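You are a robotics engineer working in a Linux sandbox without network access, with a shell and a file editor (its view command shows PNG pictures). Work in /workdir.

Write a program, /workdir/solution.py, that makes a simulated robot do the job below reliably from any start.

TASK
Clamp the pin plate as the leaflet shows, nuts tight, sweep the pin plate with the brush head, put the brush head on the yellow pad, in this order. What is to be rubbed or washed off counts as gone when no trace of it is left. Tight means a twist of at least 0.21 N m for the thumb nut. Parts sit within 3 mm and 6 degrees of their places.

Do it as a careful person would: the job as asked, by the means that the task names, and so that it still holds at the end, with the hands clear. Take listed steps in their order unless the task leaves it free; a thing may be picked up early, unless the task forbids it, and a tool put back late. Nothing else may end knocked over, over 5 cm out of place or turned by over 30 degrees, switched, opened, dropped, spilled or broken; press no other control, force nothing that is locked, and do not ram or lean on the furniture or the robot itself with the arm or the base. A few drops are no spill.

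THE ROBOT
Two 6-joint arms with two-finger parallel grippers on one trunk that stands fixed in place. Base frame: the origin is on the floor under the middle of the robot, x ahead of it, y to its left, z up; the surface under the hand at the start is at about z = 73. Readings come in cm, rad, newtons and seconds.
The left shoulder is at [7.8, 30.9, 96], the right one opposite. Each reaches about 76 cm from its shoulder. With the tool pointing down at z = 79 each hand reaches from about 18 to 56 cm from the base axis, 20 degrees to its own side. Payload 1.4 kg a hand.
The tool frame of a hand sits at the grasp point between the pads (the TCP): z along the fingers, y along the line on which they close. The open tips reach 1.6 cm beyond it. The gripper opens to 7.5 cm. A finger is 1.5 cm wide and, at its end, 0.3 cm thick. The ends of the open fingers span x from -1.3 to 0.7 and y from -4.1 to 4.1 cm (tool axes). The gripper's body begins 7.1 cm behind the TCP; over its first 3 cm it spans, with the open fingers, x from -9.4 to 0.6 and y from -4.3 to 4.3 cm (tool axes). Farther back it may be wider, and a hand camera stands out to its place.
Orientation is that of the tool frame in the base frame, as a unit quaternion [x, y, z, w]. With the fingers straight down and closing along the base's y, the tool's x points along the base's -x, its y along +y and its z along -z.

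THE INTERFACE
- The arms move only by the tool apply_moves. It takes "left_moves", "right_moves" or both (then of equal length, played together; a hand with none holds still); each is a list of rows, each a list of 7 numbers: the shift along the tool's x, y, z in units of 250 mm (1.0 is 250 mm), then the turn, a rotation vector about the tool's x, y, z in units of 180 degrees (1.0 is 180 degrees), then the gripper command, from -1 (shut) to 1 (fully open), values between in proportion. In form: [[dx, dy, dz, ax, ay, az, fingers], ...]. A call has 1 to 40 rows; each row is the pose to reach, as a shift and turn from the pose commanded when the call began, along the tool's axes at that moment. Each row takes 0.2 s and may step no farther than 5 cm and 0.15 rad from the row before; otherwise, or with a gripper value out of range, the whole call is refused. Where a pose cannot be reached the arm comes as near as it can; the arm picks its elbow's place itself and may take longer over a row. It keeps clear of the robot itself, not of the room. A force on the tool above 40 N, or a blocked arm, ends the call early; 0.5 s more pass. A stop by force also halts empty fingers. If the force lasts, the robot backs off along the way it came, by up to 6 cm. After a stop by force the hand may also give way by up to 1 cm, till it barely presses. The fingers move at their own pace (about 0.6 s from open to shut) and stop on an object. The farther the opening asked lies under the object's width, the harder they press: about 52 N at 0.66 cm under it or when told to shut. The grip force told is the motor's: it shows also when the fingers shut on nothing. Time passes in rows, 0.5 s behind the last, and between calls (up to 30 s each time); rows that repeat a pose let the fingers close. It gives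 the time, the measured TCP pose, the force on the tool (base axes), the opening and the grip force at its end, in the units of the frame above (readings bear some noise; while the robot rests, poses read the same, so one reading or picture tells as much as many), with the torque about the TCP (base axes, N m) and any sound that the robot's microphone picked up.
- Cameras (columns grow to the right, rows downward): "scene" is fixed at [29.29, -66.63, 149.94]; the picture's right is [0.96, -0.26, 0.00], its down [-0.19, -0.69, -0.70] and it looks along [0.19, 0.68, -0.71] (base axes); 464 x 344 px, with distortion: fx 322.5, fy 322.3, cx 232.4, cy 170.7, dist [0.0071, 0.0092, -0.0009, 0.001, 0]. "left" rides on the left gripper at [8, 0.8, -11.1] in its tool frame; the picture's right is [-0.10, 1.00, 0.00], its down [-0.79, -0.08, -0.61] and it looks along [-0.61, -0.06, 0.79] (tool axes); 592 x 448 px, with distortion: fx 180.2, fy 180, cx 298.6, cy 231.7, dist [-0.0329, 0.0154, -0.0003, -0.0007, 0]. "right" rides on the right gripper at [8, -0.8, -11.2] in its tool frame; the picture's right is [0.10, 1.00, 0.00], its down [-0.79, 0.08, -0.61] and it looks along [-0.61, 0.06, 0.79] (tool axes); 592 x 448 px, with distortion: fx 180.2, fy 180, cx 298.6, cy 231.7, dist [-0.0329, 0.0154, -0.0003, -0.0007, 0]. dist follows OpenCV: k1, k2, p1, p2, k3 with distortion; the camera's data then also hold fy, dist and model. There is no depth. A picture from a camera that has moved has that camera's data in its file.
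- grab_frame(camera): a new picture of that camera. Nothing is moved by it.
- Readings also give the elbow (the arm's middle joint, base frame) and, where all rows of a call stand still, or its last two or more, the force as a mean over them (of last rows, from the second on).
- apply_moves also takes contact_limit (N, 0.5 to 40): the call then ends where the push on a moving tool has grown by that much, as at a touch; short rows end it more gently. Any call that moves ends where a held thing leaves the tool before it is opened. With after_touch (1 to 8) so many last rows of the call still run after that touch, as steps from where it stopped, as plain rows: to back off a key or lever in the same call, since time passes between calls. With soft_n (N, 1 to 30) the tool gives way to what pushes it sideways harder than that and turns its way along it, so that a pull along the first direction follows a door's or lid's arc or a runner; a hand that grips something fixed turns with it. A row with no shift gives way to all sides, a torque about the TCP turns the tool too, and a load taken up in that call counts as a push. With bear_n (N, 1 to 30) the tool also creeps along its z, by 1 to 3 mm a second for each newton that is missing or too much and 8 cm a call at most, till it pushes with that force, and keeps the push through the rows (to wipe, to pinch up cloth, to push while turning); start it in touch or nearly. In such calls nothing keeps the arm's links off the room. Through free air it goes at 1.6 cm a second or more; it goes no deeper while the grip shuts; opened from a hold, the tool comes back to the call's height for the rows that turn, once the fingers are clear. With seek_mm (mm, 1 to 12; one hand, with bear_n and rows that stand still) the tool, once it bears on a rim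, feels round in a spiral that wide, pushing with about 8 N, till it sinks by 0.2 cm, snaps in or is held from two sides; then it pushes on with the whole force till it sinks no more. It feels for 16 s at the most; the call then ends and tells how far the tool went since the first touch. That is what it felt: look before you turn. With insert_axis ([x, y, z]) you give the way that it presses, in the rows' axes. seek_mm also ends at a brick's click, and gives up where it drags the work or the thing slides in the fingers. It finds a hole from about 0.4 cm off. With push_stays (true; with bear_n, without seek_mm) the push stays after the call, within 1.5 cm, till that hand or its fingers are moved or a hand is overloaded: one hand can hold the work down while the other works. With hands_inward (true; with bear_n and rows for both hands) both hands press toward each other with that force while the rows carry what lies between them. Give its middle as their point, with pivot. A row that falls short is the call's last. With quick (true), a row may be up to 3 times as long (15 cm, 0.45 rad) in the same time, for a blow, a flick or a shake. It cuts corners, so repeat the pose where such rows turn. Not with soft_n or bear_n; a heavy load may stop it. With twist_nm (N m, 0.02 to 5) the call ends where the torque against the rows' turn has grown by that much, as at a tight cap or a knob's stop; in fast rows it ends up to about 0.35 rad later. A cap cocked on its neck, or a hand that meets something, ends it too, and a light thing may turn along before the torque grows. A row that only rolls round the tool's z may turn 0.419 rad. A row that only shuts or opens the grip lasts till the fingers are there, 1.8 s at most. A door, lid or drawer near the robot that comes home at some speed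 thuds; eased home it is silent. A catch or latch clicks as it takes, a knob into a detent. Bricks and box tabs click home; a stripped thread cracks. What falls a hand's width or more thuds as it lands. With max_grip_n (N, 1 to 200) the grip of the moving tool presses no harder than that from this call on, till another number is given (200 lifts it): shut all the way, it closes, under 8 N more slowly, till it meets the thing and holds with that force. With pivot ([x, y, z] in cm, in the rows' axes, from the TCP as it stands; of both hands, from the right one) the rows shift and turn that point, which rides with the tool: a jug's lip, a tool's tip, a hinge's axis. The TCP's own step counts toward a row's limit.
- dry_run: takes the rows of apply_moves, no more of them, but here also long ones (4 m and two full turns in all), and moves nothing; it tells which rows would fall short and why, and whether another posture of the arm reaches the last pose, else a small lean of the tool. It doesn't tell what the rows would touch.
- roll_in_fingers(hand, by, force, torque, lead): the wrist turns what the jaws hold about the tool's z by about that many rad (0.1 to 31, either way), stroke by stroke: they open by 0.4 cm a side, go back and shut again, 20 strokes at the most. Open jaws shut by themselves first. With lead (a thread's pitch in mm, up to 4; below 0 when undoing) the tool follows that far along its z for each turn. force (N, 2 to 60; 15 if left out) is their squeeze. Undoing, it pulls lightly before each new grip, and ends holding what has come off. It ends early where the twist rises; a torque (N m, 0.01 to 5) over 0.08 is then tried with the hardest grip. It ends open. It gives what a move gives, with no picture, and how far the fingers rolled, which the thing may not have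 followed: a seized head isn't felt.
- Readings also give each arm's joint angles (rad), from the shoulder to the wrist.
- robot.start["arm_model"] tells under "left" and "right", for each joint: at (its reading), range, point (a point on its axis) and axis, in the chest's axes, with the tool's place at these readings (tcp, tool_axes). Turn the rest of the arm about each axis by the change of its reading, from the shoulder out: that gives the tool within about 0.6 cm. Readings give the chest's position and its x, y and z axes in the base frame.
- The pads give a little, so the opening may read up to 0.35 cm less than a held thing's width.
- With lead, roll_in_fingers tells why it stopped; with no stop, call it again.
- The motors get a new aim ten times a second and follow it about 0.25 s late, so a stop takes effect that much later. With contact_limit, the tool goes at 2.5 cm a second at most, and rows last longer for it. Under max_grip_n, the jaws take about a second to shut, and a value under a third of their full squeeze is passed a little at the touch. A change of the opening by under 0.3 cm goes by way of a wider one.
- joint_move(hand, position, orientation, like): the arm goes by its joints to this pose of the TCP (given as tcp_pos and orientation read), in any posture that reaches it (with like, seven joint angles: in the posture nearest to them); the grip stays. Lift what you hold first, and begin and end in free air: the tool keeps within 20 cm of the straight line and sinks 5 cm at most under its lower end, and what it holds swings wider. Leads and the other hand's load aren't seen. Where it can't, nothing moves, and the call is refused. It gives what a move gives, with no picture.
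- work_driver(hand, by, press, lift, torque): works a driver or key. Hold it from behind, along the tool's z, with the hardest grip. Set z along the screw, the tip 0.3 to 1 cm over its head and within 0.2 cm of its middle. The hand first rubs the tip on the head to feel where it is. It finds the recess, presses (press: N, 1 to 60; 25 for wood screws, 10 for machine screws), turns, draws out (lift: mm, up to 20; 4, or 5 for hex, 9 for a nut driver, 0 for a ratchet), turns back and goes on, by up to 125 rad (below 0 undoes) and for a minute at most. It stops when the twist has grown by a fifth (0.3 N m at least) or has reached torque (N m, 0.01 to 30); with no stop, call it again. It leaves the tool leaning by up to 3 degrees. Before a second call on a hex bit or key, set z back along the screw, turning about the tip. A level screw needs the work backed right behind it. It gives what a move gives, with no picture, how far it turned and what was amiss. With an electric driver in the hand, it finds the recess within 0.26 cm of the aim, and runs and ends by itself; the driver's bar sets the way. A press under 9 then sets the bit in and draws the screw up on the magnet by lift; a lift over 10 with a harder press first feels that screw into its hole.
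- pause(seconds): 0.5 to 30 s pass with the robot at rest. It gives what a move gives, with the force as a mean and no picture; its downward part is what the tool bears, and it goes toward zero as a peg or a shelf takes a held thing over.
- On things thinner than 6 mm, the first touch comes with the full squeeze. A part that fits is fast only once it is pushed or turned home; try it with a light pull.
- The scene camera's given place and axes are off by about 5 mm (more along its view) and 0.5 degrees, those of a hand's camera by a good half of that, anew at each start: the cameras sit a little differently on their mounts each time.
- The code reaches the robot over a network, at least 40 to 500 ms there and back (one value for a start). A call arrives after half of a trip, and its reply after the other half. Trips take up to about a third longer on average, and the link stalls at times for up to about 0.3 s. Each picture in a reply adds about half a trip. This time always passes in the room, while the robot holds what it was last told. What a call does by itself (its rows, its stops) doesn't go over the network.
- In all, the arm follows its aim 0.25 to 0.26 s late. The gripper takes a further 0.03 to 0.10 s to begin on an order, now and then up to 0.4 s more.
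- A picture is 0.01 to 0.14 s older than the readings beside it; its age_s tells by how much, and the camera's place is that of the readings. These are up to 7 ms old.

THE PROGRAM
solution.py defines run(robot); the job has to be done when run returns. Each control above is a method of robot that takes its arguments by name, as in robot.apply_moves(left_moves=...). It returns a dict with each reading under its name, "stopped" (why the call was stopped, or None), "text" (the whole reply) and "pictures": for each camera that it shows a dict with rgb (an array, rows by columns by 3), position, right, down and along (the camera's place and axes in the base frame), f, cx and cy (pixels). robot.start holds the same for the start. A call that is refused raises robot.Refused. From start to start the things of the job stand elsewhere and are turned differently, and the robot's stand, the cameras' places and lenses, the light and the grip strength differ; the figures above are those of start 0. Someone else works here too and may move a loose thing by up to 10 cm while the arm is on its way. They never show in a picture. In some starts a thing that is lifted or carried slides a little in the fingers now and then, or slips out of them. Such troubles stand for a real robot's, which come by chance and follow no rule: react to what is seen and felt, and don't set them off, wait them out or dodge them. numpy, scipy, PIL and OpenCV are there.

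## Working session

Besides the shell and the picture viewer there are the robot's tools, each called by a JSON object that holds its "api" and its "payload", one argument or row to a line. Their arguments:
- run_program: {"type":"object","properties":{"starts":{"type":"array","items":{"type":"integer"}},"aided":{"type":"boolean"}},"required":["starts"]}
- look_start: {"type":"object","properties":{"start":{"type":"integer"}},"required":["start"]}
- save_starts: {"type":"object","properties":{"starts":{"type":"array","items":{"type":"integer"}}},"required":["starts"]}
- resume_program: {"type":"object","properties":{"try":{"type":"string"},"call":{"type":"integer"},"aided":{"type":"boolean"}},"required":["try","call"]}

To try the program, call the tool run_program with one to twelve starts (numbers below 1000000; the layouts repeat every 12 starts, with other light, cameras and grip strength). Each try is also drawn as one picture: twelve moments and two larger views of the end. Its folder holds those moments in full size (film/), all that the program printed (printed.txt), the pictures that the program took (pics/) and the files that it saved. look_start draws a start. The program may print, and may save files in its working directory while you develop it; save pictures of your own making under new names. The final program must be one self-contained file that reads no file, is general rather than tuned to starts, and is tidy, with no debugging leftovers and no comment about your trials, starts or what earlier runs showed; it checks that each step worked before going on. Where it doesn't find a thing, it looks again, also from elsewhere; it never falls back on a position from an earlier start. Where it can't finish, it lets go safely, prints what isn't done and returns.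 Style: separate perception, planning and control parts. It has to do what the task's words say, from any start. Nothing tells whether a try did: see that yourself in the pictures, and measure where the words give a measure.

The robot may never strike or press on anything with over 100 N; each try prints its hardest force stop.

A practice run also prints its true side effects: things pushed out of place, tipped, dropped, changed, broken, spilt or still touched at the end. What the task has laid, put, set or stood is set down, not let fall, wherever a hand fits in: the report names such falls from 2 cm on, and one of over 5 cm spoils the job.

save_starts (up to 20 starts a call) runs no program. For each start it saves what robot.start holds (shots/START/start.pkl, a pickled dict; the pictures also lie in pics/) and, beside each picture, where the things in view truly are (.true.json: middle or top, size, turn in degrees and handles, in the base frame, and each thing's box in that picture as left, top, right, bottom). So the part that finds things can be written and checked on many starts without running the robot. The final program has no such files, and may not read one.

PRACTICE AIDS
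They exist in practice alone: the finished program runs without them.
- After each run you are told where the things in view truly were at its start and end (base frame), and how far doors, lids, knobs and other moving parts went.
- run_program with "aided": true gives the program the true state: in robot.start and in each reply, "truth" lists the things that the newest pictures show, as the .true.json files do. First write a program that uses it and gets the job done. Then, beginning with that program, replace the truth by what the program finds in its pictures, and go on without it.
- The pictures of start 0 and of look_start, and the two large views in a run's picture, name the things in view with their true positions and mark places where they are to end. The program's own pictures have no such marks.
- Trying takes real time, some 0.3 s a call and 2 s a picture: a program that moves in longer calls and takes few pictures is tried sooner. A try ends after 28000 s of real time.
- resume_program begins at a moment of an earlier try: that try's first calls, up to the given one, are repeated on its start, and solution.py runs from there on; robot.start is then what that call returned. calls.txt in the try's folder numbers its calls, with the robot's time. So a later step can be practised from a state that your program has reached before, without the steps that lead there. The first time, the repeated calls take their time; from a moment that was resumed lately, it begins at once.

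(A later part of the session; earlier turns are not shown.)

{"api": "run_program", "payload": {
  "starts": [60,61,62,64,65,66,67,68],
  "aided": true
}}

```text
start 60: the program ran to its end; ended at 1437 s after 745 calls; force stops 0; side effects: none; picture: runs/029_start60/film.png
truly, at the start (base frame, cm): locating pin middle [58.3, 30.7, 75.6], turned 150.0 degrees; locating pin middle [52.3, 35.0, 75.6], turned 34.0 degrees; rest button middle [27.8, 19.7, 74.2], turned -18.0 degrees; stop pin middle [52.8, 44.5, 74.9], turned -1.0 degrees; stop pin middle [64.7, 2.2, 74.9], turned 43.0 degrees; pin plate middle [56.5, -24.8, 74.7], turned -90.0 degrees; heel post middle [61.8, -11.2, 75.5], turned 66.0 degrees; buffer sleeve middle [49.0, -30.0, 75.1], turned -90.0 degrees; strap clamp middle [43.1, -20.4, 74.4], turned 90.0 degrees; thick washer middle [37.4, -19.0, 74.8], turned -90.0 degrees; heel post middle [66.0, -2.2, 75.5], turned 174.0 degrees; buffer sleeve middle [54.2, -37.5, 75.1], turned -123.0 degrees; strap clamp middle [66.4, -22.4, 73.6], turned 81.0 degrees; thick washer middle [37.4, -24.5, 74.8], turned -90.0 degrees; thumb nut middle [37.4, -30.0, 74.6], turned -90.0 degrees; thumb nut middle [37.4, -36.2, 74.6], turned -90.0 degrees
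truly, at the end (base frame, cm): stop pin middle [51.2, 4.8, 77.5], turned -40.0 degrees; stop pin middle [51.2, -0.8, 77.5], turned 57.0 degrees; pin plate middle [47.4, 2.0, 78.9], turned -90.0 degrees; heel post middle [47.3, -11.4, 78.1], turned 136.0 degrees; strap clamp middle [47.2, -8.7, 80.4], turned -90.0 degrees; thick washer middle [47.3, -8.1, 81.2], turned -150.0 degrees; heel post middle [47.3, 15.4, 78.1], turned -132.0 degrees; buffer sleeve middle [47.3, -8.1, 78.1], turned -39.0 degrees; strap clamp middle [47.4, 12.9, 80.4], turned 90.0 degrees; thumb nut middle [47.3, 12.2, 82.3], turned -82.0 degrees; thumb nut middle [47.3, -8.2, 82.3], turned -78.0 degrees; brush head middle [56.4, 36.5, 78.3], turned 1.0 degrees; yellow pad top [56.3, 36.5, 73.8], turned -90.0 degrees; lens case middle [44.1, -54.7, 74.5], turned -90.0 degrees
Done: the plate is clamped and swept, and the brush head is on the pad.

start 61: the program ran to its end; ended at 1466 s after 907 calls; force stops 0; side effects: none; picture: runs/029_start61/film.png
truly, at the start (base frame, cm): locating pin middle [55.9, 36.9, 75.6], turned -157.0 degrees; locating pin middle [59.8, 28.4, 75.6], turned -164.0 degrees; rest button middle [51.2, 38.4, 75.0], turned -34.0 degrees; rest button middle [50.0, 34.6, 75.0], turned 38.0 degrees; stop pin middle [41.2, 47.6, 73.9], turned 2.0 degrees; stop pin middle [59.6, 24.1, 75.7], turned 114.0 degrees; pin plate middle [56.5, -24.8, 74.7], turned -90.0 degrees; heel post middle [64.8, -13.2, 75.5], turned 8.0 degrees; buffer sleeve middle [64.7, -5.2, 74.3], turned -165.0 degrees; strap clamp middle [43.1, -20.4, 74.4], turned 90.0 degrees; thick washer middle [37.4, -19.0, 74.8], turned -90.0 degrees; heel post middle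 [49.0, -24.0, 76.4], turned -90.0 degrees; buffer sleeve middle [56.3, -41.5, 73.8], turned -177.0 degrees; strap clamp middle [66.7, -25.4, 73.6], turned 75.0 degrees; thick washer middle [37.4, -24.5, 74.8], turned -90.0 degrees; thumb nut middle [37.4, -30.0, 74.6], turned -90.0 degrees
truly, at the end (base frame, cm): stop pin middle [51.2, -0.8, 77.5], turned -154.0 degrees; stop pin middle [51.2, 4.8, 77.5], turned 93.0 degrees; pin plate middle [47.3, 1.9, 78.9], turned -90.0 degrees; heel post middle [47.3, 15.4, 78.1], turned 62.0 degrees; buffer sleeve middle [47.4, 12.2, 78.1], turned -166.0 degrees; strap clamp middle [47.3, -8.7, 80.4], turned -87.0 degrees; thick washer middle [37.4, -19.0, 74.8], turned -90.0 degrees; heel post middle [47.3, -11.4, 78.1], turned 1.0 degrees; buffer sleeve middle [47.4, -8.2, 78.1], turned 52.0 degrees; strap clamp middle [64.9, -24.7, 73.6], turned 6.0 degrees; thick washer middle [37.4, -24.5, 74.8], turned -90.0 degrees; thumb nut middle [37.4, -30.0, 74.6], turned -90.0 degrees; thumb nut middle [37.4, -36.2, 74.6], turned -90.0 degrees; brush head middle [66.1, 1.4, 76.4], turned -87.0 degrees; fixture kit board middle [44.8, 2.0, 74.0], turned -90.0 degrees; lens case middle [44.1, -54.7, 74.5], turned -90.0 degrees
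Setback: the fingers do not get around the buffer sleeve.
Setback: the fingers do not get around the buffer sleeve.
Setback: the buffer sleeve lies otherwise than it seemed.
Setback: the fingers do not get around the buffer sleeve.
Setback: the fingers do not get around the buffer sleeve.
Setback: the fingers do not get around the strap clamp.
Setback: the fingers do not get around the strap clamp.
Setback: no strap clamp was found that a hand can take.
Setback: the fingers do not get around the strap clamp.
Setback: the strap clamp lies otherwise than it seemed.
Setback: the strap clamp lies otherwise than it seemed.
Setback: the strap clamp lies otherwise than it seemed.
Setback: the fingers do not get around the strap clamp.
Setback: no strap clamp was found that a hand can take.
elf.fetch([goal for goal in goals if not goal.part])
  File "solution.py", line 2634, in fetch
    describe(action)  #D
    ~~~~~~~~^^^^^^^^
  File "solution.py", line 2735, in describe
    if CTX['noplan']>2: raise KeyboardInterrupt
                        ^^^^^^^^^^^^^^^^^^^^^^^
KeyboardInterrupt

start 62: the program ran to its end; ended at 1571 s after 857 calls; force stops 0; side effects: none; picture: runs/029_start62/film.png
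truly, at the start (base frame, cm): locating pin middle [49.9, 42.9, 75.6], turned -118.0 degrees; locating pin middle [54.2, 50.3, 74.8], turned 153.0 degrees; rest button middle [46.7, 42.9, 75.0], turned -138.0 degrees; rest button middle [49.8, 28.1, 75.0], turned 3.0 degrees; stop pin middle [66.6, 25.3, 74.9], turned 108.0 degrees; stop pin middle [38.8, 41.5, 75.7], turned 159.0 degrees; pin plate middle [56.5, -24.8, 74.7], turned -90.0 degrees; heel post middle [58.3, 1.2, 76.3], turned -6.0 degrees; buffer sleeve middle [50.4, -34.0, 74.6], turned 136.0 degrees; strap clamp middle [43.1, -20.4, 74.4], turned 90.0 degrees; thick washer middle [37.4, -19.0, 74.8], turned -90.0 degrees; heel post middle [51.4, -30.1, 74.9], turned -171.0 degrees; buffer sleeve middle [65.3, -16.3, 74.3], turned -54.0 degrees; strap clamp middle [43.1, -33.1, 74.4], turned -90.0 degrees; thick washer middle [37.4, -24.5, 74.8], turned -90.0 degrees; thumb nut middle [37.4, -30.0, 74.6], turned -90.0 degrees
truly, at the end (base frame, cm): rest button middle [45.8, -3.8, 76.8], turned 61.0 degrees; stop pin middle [51.2, -0.8, 77.5], turned 75.0 degrees; stop pin middle [51.2, 4.8, 77.5], turned 102.0 degrees; pin plate middle [47.3, 2.1, 78.9], turned -90.0 degrees; heel post middle [47.3, -11.4, 78.1], turned 56.0 degrees; buffer sleeve middle [47.3, -8.3, 78.1], turned 172.0 degrees; strap clamp middle [47.4, 12.9, 80.4], turned 91.0 degrees; thick washer middle [47.4, 12.2, 81.2], turned -54.0 degrees; heel post middle [47.4, 15.4, 78.1], turned -170.0 degrees; buffer sleeve middle [47.3, 12.3, 78.1], turned -6.0 degrees; strap clamp middle [47.3, -8.7, 80.4], turned -90.0 degrees; thick washer middle [47.3, -8.1, 81.2], turned -104.0 degrees; thumb nut middle [47.3, -8.2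, 82.3], turned -99.0 degrees; thumb nut middle [47.3, 12.2, 82.3], turned -112.0 degrees; brush head middle [35.8, 15.7, 75.7], turned 138.0 degrees; yellow pad top [56.3, 36.5, 73.8], turned -90.0 degrees
Setback: the left hand was stopped on its way.
Setback: the left hand was stopped on its way.
Setback: the left hand was stopped on its way.
Setback: the left hand was stopped on its way.
Setback: the left hand was stopped on its way.
Setback: the left hand was stopped on its way.
Setback: the left hand was stopped on its way.
Setback: the left hand was stopped on its way.
Setback: the left hand was stopped on its way.
Setback: the left hand was stopped on its way.
Setback: the left hand was stopped on its way.
Setback: the left hand was stopped on its way.
Setback: the left hand was stopped on its way.
Setback: the left hand was stopped on its way.
Setback: the left hand was stopped on its way.
Setback: the left hand was stopped on its way.
Setback: the left hand was stopped on its way.
Setback: the left hand was stopped on its way.
Setback: the left hand was stopped on its way.
Setback: the left hand was stopped on its way.
Setback: the left hand was stopped on its way.
Setback: the left hand was stopped on its way.
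Not done: sweep the pin plate; put the brush head on the pad.

start 64: the program ran to its end; ended at 1500 s after 780 calls; force stops 0; side effects: none; picture: runs/029_start64/film.png
truly, at the start (base frame, cm): locating pin middle [60.5, 11.3, 75.6], turned 172.0 degrees; locating pin middle [65.7, 18.2, 74.8], turned 68.0 degrees; rest button middle [58.5, 15.9, 75.0], turned -71.0 degrees; rest button middle [51.0, 43.3, 75.0], turned -36.0 degrees; stop pin middle [40.9, 42.7, 75.7], turned -35.0 degrees; stop pin middle [59.1, -0.2, 75.7], turned -124.0 degrees; pin plate middle [56.5, -24.8, 74.7], turned -90.0 degrees; heel post middle [48.1, -27.4, 76.3], turned -95.0 degrees; buffer sleeve middle [66.1, -8.7, 74.3], turned 121.0 degrees; strap clamp middle [43.1, -20.4, 74.4], turned 90.0 degrees; thick washer middle [37.4, -19.0, 74.8], turned -90.0 degrees; heel post middle [65.1, -27.1, 75.5], turned -54.0 degrees; buffer sleeve middle [48.8, -39.1, 75.1], turned 120.0 degrees; strap clamp middle [43.1, -33.1, 74.4], turned -90.0 degrees; thick washer middle [37.4, -24.5, 74.8], turned -90.0 degrees; thumb nut middle [37.4, -30.0, 74.6], turned -90.0 degrees
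truly, at the end (base frame, cm): stop pin middle [51.3, 4.8, 77.5], turned -84.0 degrees; stop pin middle [51.2, -0.8, 77.5], turned -131.0 degrees; pin plate middle [47.4, 2.0, 78.9], turned -90.0 degrees; heel post middle [47.3, -11.4, 78.1], turned -8.0 degrees; strap clamp middle [47.4, 12.8, 80.4], turned 91.0 degrees; thick washer middle [47.4, -8.1, 81.2], turned -39.0 degrees; heel post middle [47.3, 15.4, 78.1], turned 35.0 degrees; buffer sleeve middle [47.3, -8.2, 78.1], turned -159.0 degrees; strap clamp middle [47.3, -8.7, 80.4], turned -89.0 degrees; thumb nut middle [47.3, -8.2, 82.3], turned -98.0 degrees; thumb nut middle [47.3, 12.2, 82.3], turned 128.0 degrees; brush head middle [56.3, 36.4, 78.3], turned 0.0 degrees; yellow pad top [56.3, 36.5, 73.8], turned -90.0 degrees; lens case middle [44.1, -54.7, 74.5], turned -90.0 degrees
Setback: the strap clamp does not go into its place.
Done: the plate is clamped and swept, and the brush head is on the pad.

start 65: the program ran to its end; ended at 1532 s after 856 calls; force stops 0; side effects: none; picture: runs/029_start65/film.png
truly, at the start (base frame, cm): locating pin middle [52.2, 29.3, 74.5], turned 93.0 degrees; locating pin middle [48.5, 20.4, 75.6], turned -111.0 degrees; rest button middle [65.0, 19.9, 74.2], turned -45.0 degrees; rest button middle [59.1, 15.7, 75.0], turned 88.0 degrees; stop pin middle [59.3, 7.0, 75.7], turned -1.0 degrees; stop pin middle [64.8, 5.4, 74.9], turned -14.0 degrees; pin plate middle [56.5, -24.8, 74.7], turned -90.0 degrees; heel post middle [49.0, -19.0, 76.4], turned -90.0 degrees; buffer sleeve middle [47.7, -32.6, 75.1], turned -132.0 degrees; strap clamp middle [43.1, -20.4, 74.4], turned 90.0 degrees; thick washer middle [37.4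, -19.0, 74.8], turned -90.0 degrees; heel post middle [50.0, -29.2, 74.9], turned 177.0 degrees; buffer sleeve middle [58.3, -35.3, 75.1], turned 13.0 degrees; strap clamp middle [64.0, -34.2, 73.6], turned -93.0 degrees; thick washer middle [37.4, -24.5, 74.8], turned -90.0 degrees; thumb nut middle [37.4, -30.0, 74.6], turned -90.0 degrees
truly, at the end (base frame, cm): stop pin middle [51.2, -0.8, 77.5], turned -34.0 degrees; stop pin middle [51.2, 4.8, 77.5], turned -19.0 degrees; pin plate middle [47.3, 2.1, 78.9], turned -90.0 degrees; heel post middle [47.3, -11.4, 78.1], turned -15.0 degrees; buffer sleeve middle [47.4, -8.2, 78.1], turned -45.0 degrees; strap clamp middle [47.3, -8.7, 80.4], turned -90.0 degrees; thick washer middle [47.4, -8.1, 81.2], turned -36.0 degrees; strap clamp middle [47.4, 12.8, 80.4], turned 91.0 degrees; thumb nut middle [47.3, 12.2, 82.3], turned -93.0 degrees; thumb nut middle [47.3, -8.2, 82.3], turned -81.0 degrees; brush head middle [56.5, 36.5, 78.3], turned 105.0 degrees; yellow pad top [56.3, 36.5, 73.8], turned -90.0 degrees; lens case middle [44.1, -54.7, 74.5], turned -90.0 degrees
solution.py:1384: RuntimeWarning: All-NaN slice encountered
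  return np.nanmax(shades) - np.nanmedian(shades)
Done: the plate is clamped and swept, and the brush head is on the pad.

start 66: the program ran to its end; ended at 1518 s after 784 calls; force stops 0; side effects: none; picture: runs/029_start66/film.png
truly, at the start (base frame, cm): locating pin middle [45.0, 36.4, 75.6], turned 109.0 degrees; locating pin middle [55.2, 44.5, 74.8], turned -80.0 degrees; rest button middle [58.0, 34.6, 75.0], turned -71.0 degrees; rest button middle [32.6, 40.0, 74.2], turned 106.0 degrees; stop pin middle [64.5, 24.0, 74.0], turned 89.0 degrees; stop pin middle [53.2, 19.4, 75.7], turned -59.0 degrees; pin plate middle [56.5, -29.8, 74.7], turned -90.0 degrees; heel post middle [66.2, -26.1, 75.5], turned -35.0 degrees; buffer sleeve middle [65.0, -20.7, 74.3], turned -16.0 degrees; strap clamp middle [43.1, -25.4, 74.4], turned 90.0 degrees; thick washer middle [37.4, -24.0, 74.8], turned -90.0 degrees; heel post middle [59.1, -15.8, 76.3], turned 167.0 degrees; buffer sleeve middle [64.5, -15.3, 74.3], turned -78.0 degrees; strap clamp middle [50.7, -44.7, 74.4], turned 160.0 degrees; thick washer middle [37.4, -29.5, 74.8], turned -90.0 degrees; thumb nut middle [37.4, -35.0, 74.6], turned -90.0 degrees
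truly, at the end (base frame, cm): stop pin middle [51.2, -5.8, 77.5], turned 1.0 degrees; stop pin middle [51.2, -0.2, 77.5], turned -83.0 degrees; pin plate middle [47.3, -3.1, 78.9], turned -90.0 degrees; strap clamp middle [47.2, -13.7, 80.4], turned -90.0 degrees; thick washer middle [47.3, -13.1, 81.2], turned -78.0 degrees; heel post middle [47.3, -16.4, 78.1], turned -115.0 degrees; buffer sleeve middle [47.2, -13.2, 78.1], turned -14.0 degrees; strap clamp middle [47.4, 7.8, 80.4], turned 90.0 degrees; thumb nut middle [47.3, -13.2, 82.3], turned -94.0 degrees; thumb nut middle [47.3, 7.2, 82.3], turned 40.0 degrees; brush head middle [56.0, 31.4, 78.3], turned 75.0 degrees; yellow pad top [56.3, 31.5, 73.8], turned -90.0 degrees; lens case middle [44.1, -59.7, 74.5], turned -90.0 degrees
solution.py:1384: RuntimeWarning: All-NaN slice encountered
  return np.nanmax(shades) - np.nanmedian(shades)
Done: the plate is clamped and swept, and the brush head is on the pad.

start 67: the program ran to its end; ended at 1466 s after 797 calls; force stops 0; side effects: none; picture: runs/029_start67/film.png
truly, at the start (base frame, cm): locating pin middle [27.6, -3.4, 74.8], turned -57.0 degrees; locating pin middle [49.7, 37.7, 75.6], turned -53.0 degrees; rest button middle [49.6, 32.0, 75.0], turned 121.0 degrees; rest button middle [59.2, 21.8, 75.0], turned 62.0 degrees; stop pin middle [41.8, 38.6, 75.7], turned -14.0 degrees; stop pin middle [55.2, 32.6, 75.7], turned 143.0 degrees; pin plate middle [56.5, -29.8, 74.7], turned -90.0 degrees; heel post middle [66.1, -16.3, 75.5], turned -165.0 degrees; buffer sleeve middle [50.4, -31.7, 75.1], turned -113.0 degrees; strap clamp middle [43.1, -25.4, 74.4], turned 90.0 degrees; thick washer middle [37.4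, -24.0, 74.8], turned -90.0 degrees; heel post middle [60.1, -6.1, 76.3], turned -129.0 degrees; buffer sleeve middle [63.0, -27.7, 74.3], turned -151.0 degrees; strap clamp middle [61.3, -16.2, 74.2], turned 90.0 degrees; thick washer middle [37.4, -29.5, 74.8], turned -90.0 degrees; thumb nut middle [37.4, -35.0, 74.6], turned -90.0 degrees
truly, at the end (base frame, cm): locating pin middle [45.8, 2.9, 77.4], turned -147.0 degrees; stop pin middle [51.2, -5.8, 77.5], turned -76.0 degrees; stop pin middle [51.2, -0.2, 77.5], turned 111.0 degrees; pin plate middle [47.3, -2.9, 78.9], turned -90.0 degrees; heel post middle [47.3, -16.4, 78.1], turned -111.0 degrees; buffer sleeve middle [47.3, -13.1, 78.1], turned 28.0 degrees; strap clamp middle [47.3, -13.8, 80.4], turned -90.0 degrees; thick washer middle [47.4, 7.2, 81.2], turned -66.0 degrees; heel post middle [47.3, 10.5, 78.1], turned -93.0 degrees; strap clamp middle [47.4, 7.9, 80.4], turned 91.0 degrees; thick washer middle [47.4, -13.2, 81.2], turned -64.0 degrees; thumb nut middle [47.3, -13.2, 82.3], turned -82.0 degrees; thumb nut middle [47.3, 7.2, 82.3], turned -77.0 degrees; brush head middle [56.3, 31.5, 78.3], turned 0.0 degrees; yellow pad top [56.3, 31.5, 73.8], turned -90.0 degrees; lens case middle [44.1, -59.7, 74.5], turned -90.0 degrees
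Done: the plate is clamped and swept, and the brush head is on the pad.

start 68: the program ran to its end; ended at 1622 s after 766 calls; force stops 0; side effects: none; picture: runs/029_start68/film.png
truly, at the start (base frame, cm): locating pin middle [50.4, 23.5, 75.6], turned 93.0 degrees; locating pin middle [64.1, 21.7, 74.8], turned 158.0 degrees; rest button middle [66.0, 7.7, 74.2], turned 122.0 degrees; rest button middle [56.7, 21.8, 75.0], turned 47.0 degrees; stop pin middle [58.5, 3.3, 75.7], turned 155.0 degrees; stop pin middle [46.7, 32.8, 75.7], turned -11.0 degrees; pin plate middle [56.5, -34.8, 74.7], turned -90.0 degrees; heel post middle [64.7, -9.2, 75.5], turned -46.0 degrees; buffer sleeve middle [49.0, -37.7, 75.1], turned -145.0 degrees; strap clamp middle [43.1, -30.4, 74.4], turned 90.0 degrees; thick washer middle [37.4, -29.0, 74.8], turned -90.0 degrees; heel post middle [65.2, -35.9, 75.5], turned 55.0 degrees; buffer sleeve middle [65.6, -24.9, 74.3], turned -111.0 degrees; strap clamp middle [43.1, -43.1, 74.4], turned -90.0 degrees; thick washer middle [37.4, -34.5, 74.8], turned -90.0 degrees; thumb nut middle [37.4, -40.0, 74.6], turned -90.0 degrees
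truly, at the end (base frame, cm): locating pin middle [45.9, -2.1, 77.4], turned -34.0 degrees; stop pin middle [51.2, -10.7, 77.5], turned 129.0 degrees; stop pin middle [51.2, -5.1, 77.5], turned -73.0 degrees; pin plate middle [47.4, -7.9, 78.9], turned 90.0 degrees; heel post middle [47.3, -21.3, 78.1], turned -13.0 degrees; buffer sleeve middle [47.3, -18.1, 78.1], turned -8.0 degrees; strap clamp middle [47.4, -18.7, 80.4], turned -91.0 degrees; thick washer middle [47.4, -18.1, 81.2], turned -74.0 degrees; heel post middle [47.3, 5.5, 78.1], turned 147.0 degrees; strap clamp middle [47.3, 2.9, 80.4], turned 90.0 degrees; thick washer middle [47.3, 2.3, 81.2], turned -44.0 degrees; thumb nut middle [47.3, -18.1, 82.3], turned -95.0 degrees; thumb nut middle [47.3, 2.3, 82.3], turned 150.0 degrees; brush head middle [56.5, 26.4, 78.3], turned -177.0 degrees; yellow pad top [56.3, 26.5, 73.8], turned -90.0 degrees; lens case middle [44.1, -64.7, 74.5], turned -90.0 degrees
Setback: the pin plate does not go into its place.
Done: the plate is clamped and swept, and the brush head is on the pad.
```

```bash
cd /workdir/dev; cat sm.py; grep -n "SETBACK" /workdir/runs/029_start62/notes.txt | head -2; awk '/== TIGHTEN/{n++} n>=3' /workdir/runs/029_start62/notes.txt | cut -c1-220 | head -50
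```

```text
"""compact summary of notes.txt: one line per action"""
import sys,glob,re
for pat in sys.argv[1:]:
  for d in sorted(glob.glob(f'/workdir/runs/{pat}*')):
    print('#',d.split('/')[-1]);cur='';last=None
    def flush():
        global last
        key=re.sub(r'^\s*\d+ p\d+ ','',cur)
        if cur and key!=last: print(cur)
        last=key
    for l in open(d+'/notes.txt'):
        l=re.sub(r' +',' ',l.strip());m=re.match(r'(\d+) (p-?\d+) (.*)',l)
        if not m: continue
        c,p,t=m.groups()
        if t.startswith('=='):
            flush();g=re.match(r'== t=\d+ real=\d+ \w+ (\w+) (\w)\w+ [\d.]+ (\[.*?\]) lean ?(\d+).*-> (\[.*?\]) lean ?(\d+).*?(STOP)?$',t)
            cur=f'{c} {p} '+(f"{g[1]} {g[2]} ({','.join(str(round(float(x))) for x in g[3][1:-1].split()[:2])}) {g[4]}>{g[6]}{' STOP' if g[7] else ''}" if g else re.sub(r'== t=\d+ real=\d+ ','',t)[:90])
        elif t.startswith('in hand'):
            g=re.match(r'in hand (\d) .*mm (\[.*?\]) deg (\[.*?\]) at .* tilt (\d+)(?: \| err mm \[(.*?)\] true tilt (\d+))?',t)
            n=lambda s:sum(float(x)**2 for x in s.strip('[]').split())**.5
            cur+=f" |{'1v ' if g[1]=='1' else ''}d{n(g[2]):.0f}/{n(g[3]):.0f}"+(f" e{n(' '.join(g[5].split()[:2])):.1f} t{g[4]}/{g[6]}" if g[5] else '')
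        elif t.startswith(('lowered','rocked')): cur+=f" {t[0].upper()}{t.split()[2]}"
        elif t.startswith('sits'): g=re.search(r'rating (\S+) agreement (\S+)',t);cur+=f' ok{g[1]},{g[2]}'
        elif t.startswith('!h'): cur+=' '+t.split()[0][2:]
        elif t.startswith('!tight'): cur+=' '+t[-48:]
        elif t.startswith(('SETBACK','stopped','sound','!')): cur+=' !'+t.replace('SETBACK ','')[:70]
        elif t.startswith('low share'): cur+=f' ls{t.split()[2]}' if float(t.split()[2])<.42 else ''
    flush()
356: 756 p131 SETBACK the left hand was stopped on its way
358: 760 p131 SETBACK the left hand was stopped on its way
 731 p128 == TIGHTEN left 32
 733 p129 !h0.00 at [ 0.  10.2  9.2] tilt 0
 734 p129    settle [2.1 0.8 3.9]
 735 p129    settle [0.5 0.3 1.9]
 741 p129 !tight [0.18 0.12 0.24 0.3  0.36] idle 0.04
 743 p129 == t=1392 real=2943 brush head left 22.3 [20.2  7.6  1.8] lean 45 hd  -65 pit  45 jaw  -0 -> [-13.5  13.5   2.6] lean 45 hd   -0 pit  45 jaw   0 STOP
 747 p130 refit brush head merit 1.29 mm [ 0.7 -0.4  0. ] deg [-0.1 -0.1 -0.4] at [20.3  7.5  1.8] tilt 90
 748 p130    settle [1.  1.5 2.9]
 749 p130    settle [ 0.4  0.  -0.8]
 750 p130    settle [ 0.8 -0.1  0.5]
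 752 p131 refit brush head merit 1.23 mm [-0.2  0.   0.1] deg [-0.   0.1 -0. ] at [20.2  7.5  1.8] tilt 90
 752 p131 at grasp mm [ 1.  -0.   0.2] deg [-0.2 -0.4  0.5]
 753 p131 shut 4.78 4.75
 755 p131 !short 5.1 ["m can: row 21 (row 21: the arm would meet the robot's body; short by 0.9 cm and 0.017 rad)"]
 756 p131 SETBACK the left hand was stopped on its way
 759 p131 !short 4.8 ["e arm can: row 5 (row 5: the arm would meet the robot's body; short by 0.9 cm and 0.0 rad)"]
 760 p131 SETBACK the left hand was stopped on its way
 763 p131 !short 5.2 ["e arm can: row 4 (row 4: the arm would meet the robot's body; short by 0.9 cm and 0.0 rad)"]
 764 p131 SETBACK the left hand was stopped on its way
 767 p131 !short 5.0 ["e arm can: row 5 (row 5: the arm would meet the robot's body; short by 1.5 cm and 0.0 rad)"]
 768 p131 SETBACK the left hand was stopped on its way
 771 p131 !short 5.2 ["e arm can: row 5 (row 5: the arm would meet the robot's body; short by 1.2 cm and 0.0 rad)"]
 772 p131 SETBACK the left hand was stopped on its way
 775 p131 !short 5.5 ["e arm can: row 5 (row 5: the arm would meet the robot's body; short by 1.5 cm and 0.0 rad)"]
 776 p131 SETBACK the left hand was stopped on its way
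 779 p131 !short 5.7 ["e arm can: row 5 (row 5: the arm would meet the robot's body; short by 2.2 cm and 0.0 rad)"]
 780 p131 SETBACK the left hand was stopped on its way
 783 p131 !short 5.7 ["e arm can: row 5 (row 5: the arm would meet the robot's body; short by 1.6 cm and 0.0 rad)"]
 784 p131 SETBACK the left hand was stopped on its way
 787 p131 !short 5.7 ["e arm can: row 5 (row 5: the arm would meet the robot's body; short by 1.4 cm and 0.0 rad)"]
 788 p131 SETBACK the left hand was stopped on its way
 791 p131 !short 5.6 ["e arm can: row 5 (row 5: the arm would meet the robot's body; short by 1.2 cm and 0.0 rad)"]
 792 p131 SETBACK the left hand was stopped on its way
 795 p131 !short 5.6 ["e arm can: row 5 (row 5: the arm would meet the robot's body; short by 1.2 cm and 0.0 rad)"]
 796 p131 SETBACK the left hand was stopped on its way
 799 p131 !short 5.5 ["e arm can: row 5 (row 5: the arm would meet the robot's body; short by 1.4 cm and 0.0 rad)"]
 800 p131 SETBACK the left hand was stopped on its way
 803 p131 !short 5.2 ["e arm can: row 5 (row 5: the arm would meet the robot's body; short by 0.8 cm and 0.0 rad)"]
 804 p131 SETBACK the left hand was stopped on its way
 807 p131 !short 5.1 ["e arm can: row 5 (row 5: the arm would meet the robot's body; short by 1.5 cm and 0.0 rad)"]
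 808 p131 SETBACK the left hand was stopped on its way
 811 p131 !short 4.9 ["e arm can: row 5 (row 5: the arm would meet the robot's body; short by 1.0 cm and 0.0 rad)"]
 812 p131 SETBACK the left hand was stopped on its way
 815 p131 !short 4.8 ["e arm can: row 5 (row 5: the arm would meet the robot's body; short by 1.2 cm and 0.0 rad)"]
 816 p131 SETBACK the left hand was stopped on its way
 819 p131 !short 4.6 ["e arm can: row 5 (row 5: the arm would meet the robot's body; short by 1.1 cm and 0.0 rad)"]
 820 p131 SETBACK the left hand was stopped on its way
 823 p131 !short 4.3 ["e arm can: row 5 (row 5: the arm would meet the robot's body; short by 1.9 cm and 0.0 rad)"]
 824 p131 SETBACK the left hand was stopped on its way
 827 p131 !short 4.3 ["e arm can: row 5 (row 5: the arm would meet the robot's body; short by 1.8 cm and 0.0 rad)"]
```

```bash
cd /workdir/dev; awk '/buffer sleeve/{n++} n>=1' /workdir/runs/029_start61/notes.txt | cut -c1-200 | awk '/== t=.*buffer/{m++} m>=1' | head -120
```

```text
 265 p54  == t=419 real=678 buffer sleeve right 7.3 [17.4 -7.1  1.3] lean 40 hd   47 pit  40 jaw  -0 -> [ 0.  10.2  5.1] lean 40 hd   45 pit  40 jaw   0 
 269 p55  refit buffer sleeve merit 1.22 mm [-0.1  1.4 -0. ] deg [ 0.  0. -0.] at [17.4 -7.   1.3] tilt 0 | err mm [-0.1  2.1 -0. ] true tilt 0
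 270 p55     settle [1.4 1.5 3.1]
 271 p55     settle [-0.6  0.7  0.2]
 272 p55     settle [-0.4  1.5 -1.1]
 275 p56  refit buffer sleeve merit 1.20 mm [-0.1  0.1  0. ] deg [-0.  0.  0.] at [17.4 -7.   1.3] tilt 0 | err mm [-0.2  2.2  0. ] true tilt 0
 275 p56  at grasp mm [ 1.   0.7 -0.5] deg [ 0.3 -0.5  0.1]
 276 p56  shut 1.63 1.76
 280 p57    in hand 1 [0.57] mm [-0.2  0.  -0.1] deg [ 0. -0. -0.] at [-0.1 10.1 12.8] tilt 0 | err mm [0.4 0.1 1.3] true tilt 0
 281 p57     settle [-0.9 -1.4  0.7]
 282 p57     settle [-0.6 -0.4  0.5]
 283 p57  lowered left 0.16 True [-1.2, -0.9, 2.1] mm [0.9 1.4 1.6] deg [ 0.6 -0.3  0.4]
 287 p58  sits buffer sleeve rating 0.55 agreement 0.36 mm [ 0.2  0.  -0. ] deg [-0. -0.  0.] at [ 0.  10.2  5.1] tilt 0 | err mm [-1.  0.  0.] true tilt 0
 287 p58  == t=454 real=737 buffer sleeve right 12.2 [  9.1 -43.9   0.9] lean 30 hd   97 pit -30 jaw   0 -> [  0.  -10.2   5.1] lean 60 hd  -15 pit  60 jaw   0 
 292 p59  refit buffer sleeve merit 1.37 mm [ 0.5  3.7 -0. ] deg [-0.  -0.  -4.3] at [  9.1 -43.5   0.9] tilt 90 | err mm [1.  0.1 0.8] true tilt 90
 293 p59     settle [2.3 1.3 0.5]
 294 p59     settle [1.2 1.  1.2]
 297 p60  refit buffer sleeve merit 1.30 mm [-0.1  0.1  0. ] deg [-0.  -0.  -0.3] at [  9.1 -43.5   0.9] tilt 90 | err mm [0.9 0.2 0.8] true tilt 90
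 297 p60  at grasp mm [0.4 0.  8. ] deg [ 0.4 -0.3  0.5]
 298 p60  corrected mm [ 1.3 -0.4  7.8] deg [ 0.4 -0.   0.3]
 313 p63  !sought ['buffer sleeve'] [  9.1 -43.5   0.9] {}
 313 p63  found buffer sleeve 1.18 True at [  8.9 -43.5   0.9] tilt 90 | err mm [-0.7  0.2  0.8] true tilt 90
 313 p63  SETBACK the fingers do not get around the buffer sleeve
 313 p63  == t=506 real=821 buffer sleeve right 14.7 [  8.9 -43.5   0.9] lean 30 hd   92 pit -30 jaw  -0 -> [  0.  -10.2   5.1] lean 60 hd  -15 pit  60 jaw   0 
 317 p64  refit buffer sleeve merit 1.46 mm [1.2 0.4 0. ] deg [0.  0.  1.8] at [  9.  -43.4   0.9] tilt 90 | err mm [0.4 0.7 0.8] true tilt 90
 318 p64     settle [ 0.6 -0.2  2. ]
 321 p65  refit buffer sleeve merit 1.34 mm [-0.2  0.3  0. ] deg [ 0.  0. -1.] at [  9.  -43.4   0.9] tilt 90 | err mm [0.3 1.  0.8] true tilt 90
 321 p65  at grasp mm [ 0.7 -0.2  6.9] deg [ 0.2 -0.1  1.2]
 322 p65  corrected mm [ 0.8 -0.7  7.2] deg [ 0.2 -0.1  0.3]
 335 p68  !sought ['buffer sleeve'] [  9.  -43.4   0.9] {}
 335 p68  found buffer sleeve 1.10 False at [  8.5 -43.2   1.7] tilt 90 | err mm [-4.9  2.9  8.8] true tilt 90
 335 p68  SETBACK the fingers do not get around the buffer sleeve
 335 p68  == t=556 real=876 buffer sleeve right 4.3 [  8.5 -43.2   1.7] lean 30 hd   93 pit -30 jaw  -0 -> [  0.  -10.2   5.1] lean 60 hd  -30 pit  60 jaw   0 
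 340 p69     low buffer sleeve 0.21 at [  8.5 -43.2   1.7] tilt 90 | err mm [-4.9  2.9  8.8] true tilt 90
 340 p69  refit buffer sleeve merit 1.51 mm [ 4.8 -1.8 -8. ] deg [-0.  -0.   0.4] at [  9.  -43.4   0.9] tilt 90 | err mm [-0.1  1.   0.8] true tilt 90
 340 p69  SETBACK the buffer sleeve lies otherwise than it seemed
 340 p69  == t=564 real=904 buffer sleeve right 14.7 [  9.  -43.4   0.9] lean 30 hd   94 pit -30 jaw  -0 -> [  0.  -10.2   5.1] lean 60 hd  -15 pit  60 jaw   0 
 343 p70  refit buffer sleeve merit 1.36 mm [-0.4 -0.3  0. ] deg [-0.  -0.  -0.7] at [  9.  -43.4   0.9] tilt 90 | err mm [-0.5  0.7  0.8] true tilt 90
 344 p70     settle [-0.3 -0.   2.2]
 347 p71  refit buffer sleeve merit 1.37 mm [-0. -0. -0.] deg [0.  0.  0.4] at [  9.  -43.4   0.9] tilt 90 | err mm [-0.5  0.7  0.8] true tilt 90
 347 p71  at grasp mm [0.7 1.7 6.8] deg [ 0.2  0.  -0.1]
 348 p71     settle [ 0.6 -0.   5.3]
 349 p71     settle [ 0.8 -0.2  4.6]
 350 p71  corrected mm [1.6 0.1 6.8] deg [ 0.2 -0.2  0.5]
 364 p74  !sought ['buffer sleeve'] [  9.  -43.4   0.9] {'buffer sleeve': 1}
 364 p74  SETBACK the fingers do not get around the buffer sleeve
 411 p88  found brush head 0.77 at [19.5  0.3  1.8] tilt 90
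 411 p88  !surveyed {}
 411 p88  == t=675 real=1097 buffer sleeve right 14.7 [  8.9 -43.6   0.9] lean 30 hd   96 pit -30 jaw   0 -> [  0.  -10.2   5.1] lean 60 hd  -15 pit  60 jaw   0 
 416 p89  refit buffer sleeve merit 1.38 mm [0.6 1.5 0. ] deg [ 0.   0.  -1.5] at [  9.  -43.4   0.9] tilt 90 | err mm [0.1 1.  0.8] true tilt 90
 417 p89     settle [1.1 1.4 0.7]
 418 p89     settle [ 0.6 -0.3  5.9]
 421 p90  refit buffer sleeve merit 1.38 mm [0. 0. 0.] deg [ 0.   0.  -0.4] at [  9.  -43.4   0.9] tilt 90 | err mm [0.1 1.  0.8] true tilt 90
 421 p90  at grasp mm [1.5 0.4 6.6] deg [0.3 0.  0.6]
 422 p90  corrected mm [ 0.8 -0.3  7.2] deg [ 0.1 -0.1  0.3]
 435 p93  !sought ['buffer sleeve'] [  9.  -43.4   0.9] {'buffer sleeve': 1}
 435 p93  SETBACK the fingers do not get around the buffer sleeve
 478 p107 found brush head 0.77 at [19.5  0.3  1.8] tilt 90
 478 p107 !surveyed {}
 478 p107 == t=793 real=1295 buffer sleeve right 14.7 [  9.  -43.6   0.9] lean 30 hd   97 pit -30 jaw   0 -> [  0.  -10.2   5.1] lean 60 hd  -15 pit  60 jaw   0 
 485 p108 refit buffer sleeve merit 1.50 mm [ 0.4  1.6 -0. ] deg [ 0.   0.  -3.8] at [  9.  -43.4   0.9] tilt 90 | err mm [0.4 1.  0.8] true tilt 90
 486 p108    settle [0.6 0.5 1.4]
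 487 p108    settle [-0.2  0.2  5.2]
 492 p109 refit buffer sleeve merit 1.45 mm [-0.1  0.2  3.6] deg [-0. -0. -0.] at [  9.  -43.4   1.2] tilt 90 | err mm [0.2 1.3 4.4] true tilt 90
 492 p109 at grasp mm [-0.2 -0.2  3.1] deg [0.3 0.3 0.1]
 493 p109    settle [ 0.7 -1.   2.6]
 494 p109    settle [-0.1 -0.   2. ]
 494 p109 corrected mm [-0.1 -0.1  2. ] deg [0.2 0.2 0.2]
 495 p109 shut 1.56 1.76
 499 p110   in hand 1 [0.48] mm [-0.5 -0.  -0.4] deg [-0.  0.  0.] at [ -0.2 -10.2  12.3] tilt 0 | err mm [-6.1  1.5  1.4] true tilt 180
 500 p110    settle [-0.7 -0.1 -1.4]
 501 p110    settle [-0.2 -0.3  0.4]
 502 p110 lowered left 6.61 True [0.1, -0.3, -0.3] mm [ 4.6  0.9 66.1] deg [ 0.6 -2.1 -0.8]
 505 p111   in hand 1 [0.44] mm [-0. -0. -0.] deg [-0.  0.  0.] at [ -0.  -10.1  12.6] tilt 0 | err mm [-6.2  0.3  1.3] true tilt 180
 509 p112   in hand 2 [0.43, 0.57] mm [-3.4  0.   6.1] deg [-0. -0.  0.] at [  0.7 -10.3  12.6] tilt 0 | err mm [ 0.5 -1.6  0.2] true tilt 180
 510 p112    settle [-0.4  1.2 -1.2]
 511 p112    settle [-0.4  0.3  0.2]
 512 p112 lowered left 0.21 True [0.0, -0.1, 0.3] mm [ 1.5 -0.4  2.1] deg [ 0.  -0.3 -0.7]
 516 p113 sits buffer sleeve rating 0.71 agreement 0.78 mm [ 2.7 -0.6 -0. ] deg [-0.   0.1  0. ] at [  0.  -10.2   5.1] tilt 0 | err mm [-1.  0.  0.] true tilt 180
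 516 p113 == t=873 real=1471 pin plate right 3.0 [  9.2 -26.8   1.7] lean 20 hd   90 pit  20 jaw   1 -> [0.  0.  5.8] lean 20 hd   90 pit  20 jaw   0 
 520 p114 refit pin plate merit 1.27 mm [-0.   0.5 -0.2] deg [ 0.  -0.6  0.2] at [  9.2 -26.7   1.7] tilt 0 | err mm [0.2 0.5 0.2] true tilt 0
 521 p114    settle [0.1 0.  0. ]
 522 p114    settle [-0.4  0.3 -0.3]
 524 p115 refit pin plate merit 1.18 mm [-0.2  0.8  0.2] deg [-0.2  0.  -0.1] at [  9.2 -26.7   1.7] tilt 0 | err mm [0.  1.3 0.4] true tilt 0
 524 p115 at grasp mm [-0.1 -0.8 -0.6] deg [ 0.4 -0.1 -0.3]
 525 p115 shut 5.57 5.6
 529 p116   in hand 1 [0.48] mm [ 0.4 -0.1  0.6] deg [ 0.  -0.2 -0.1] at [-0.1 -0.2  7.4] tilt 1 | err mm [-0.2  0.6 -1.1] true tilt 1
 530 p116    settle [-1.2 -1.4 -1.4]
 531 p116    settle [-0.8 -1.2 -1.1]
 532 p116    settle [-0.3 -0.2  0.6]
 533 p116 lowered left -0.05 True [0.9, 0.8, 0.5] mm [-0.  -0.8 -0.5] deg [-0.1  0.3 -0.3]
 538 p117 sits pin plate rating 0.45 agreement 0.59 mm [ 0.5  0.3 -0.1] deg [-0.2 -0.2 -0.1] at [0.  0.  5.8] tilt 0 | err mm [-1.   1.  -0.5] true tilt 0
 538 p117 == t=906 real=1534 strap clamp right 4.0 [ -4.2 -22.4   1.4] lean  5 hd  -90 pit   5 jaw  -0 -> [  0.  -10.8   7.4] lean  5 hd   90 pit   5 jaw   0 
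 543 p118 refit strap clamp merit 1.45 mm [-0.8 -0.8 -0.1] deg [-0.1 -0.1 -0.3] at [ -4.2 -22.4   1.4] tilt 0 | err mm [-0.4 -0.4  0. ] true tilt 0
 544 p118    settle [-1.1  0.6  1.6]
 545 p118    settle [ 0.1  0.1 -0.5]
 547 p119 refit strap clamp merit 1.49 mm [-0. -0.  0.] deg [ 0.  -0.   0.1] at [ -4.2 -22.4   1.4] tilt 0 | err mm [-0.4 -0.4  0. ] true tilt 0
 547 p119 at grasp mm [ 0.2  0.2 -0.6] deg [ 0.1  0.3 -0.1]
 548 p119 shut 2.28 2.3
 552 p120   in hand 1 [0.54] mm [ 0.2 -0.2  0.4] deg [-0.   1.1  0. ] at [  0.2 -11.1  12. ] tilt 179 | err mm [ 0.7  1.1 -0.4] true tilt 1
 553 p120    settle [ 0.1 -2.4 -2.6]
 554 p120    settle [ 0.9 -0.5 -0. ]
 555 p120    settle [ 0.4 -0.1  0.3]
 556 p120 lowered left 0.03 True [0.7, 0.4, 1.4] mm [ 0.1 -1.2  0.3] deg [-0.6  0.  -0.1]
 560 p121 sits strap clamp rating 0.64 agreement 0.71 mm [-0.4  0.3 -0. ] deg [-0.2  0.1  0.2] at [  0.  -10.8   7.4] tilt 0 | err mm [ 1.   0.  -0.5] true tilt 0
 560 p121 == t=944 real=1596 SHOVE right strap clamp [ 19.48 -27.44   0.6 ] [ 18.28 -26.34   0.6 ] lean 35 hd    1 pit  35 jaw   0
 564 p122 refit strap clamp merit 1.11 mm [-0.9  0.7  0.1] deg [-0.1  0.1 -0.4] at [ 19.4 -27.4   0.6] tilt 0 | err mm [-0.   0.3  0.1] true tilt 0
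 565 p122    settle [-1.5  1.2  1.7]
 566 p122    settle [0.7 0.8 1.4]
 567 p122    settle [-0.6 -0.4 -0.4]
 568 p122 !shoved None mm [ 8.3 -4.2  2. ] deg [-0.9 -1.7 -0.4]
 579 p125 !sought ['strap clamp'] [ 18.3 -26.3   0.6] {}
 579 p125 found strap clamp 1.26 True at [ 18.2 -26.7   0.6] tilt 0 | err mm [ 0.3 -0.7  0.1] true tilt 0
 579 p125 == t=983 real=1641 strap clamp right 8.3 [ 18.2 -26.7   0.6] lean 40 hd   29 pit  40 jaw   0 -> [ 0.  10.8  7.4] lean 40 hd   90 pit  40 jaw   0 
 583 p126 refit strap clamp merit 1.21 mm [-0.4  2.9  0. ] deg [-0.   0.   0.8] at [ 18.2 -26.4   0.6] tilt 0 | err mm [-0.1  2.3  0.1] true tilt 0
 584 p126    settle [-0.3 -0.4  1.6]
 585 p126    settle [-0.5  0.1 -0.3]
 587 p127 refit strap clamp merit 0.90 mm [-0.1 -0.4  0. ] deg [-0.   0.   0.2] at [ 18.2 -26.4   0.6] tilt 0 | err mm [-0.3  1.9  0.1] true tilt 0
 587 p127 at grasp mm [-31.9 -18.8  -0.3] deg [  1.1   0.3 179.5]
 588 p127 corrected mm [-63.8 -19.3   9.9] deg [ -2.6  -1.2 134.4]
```

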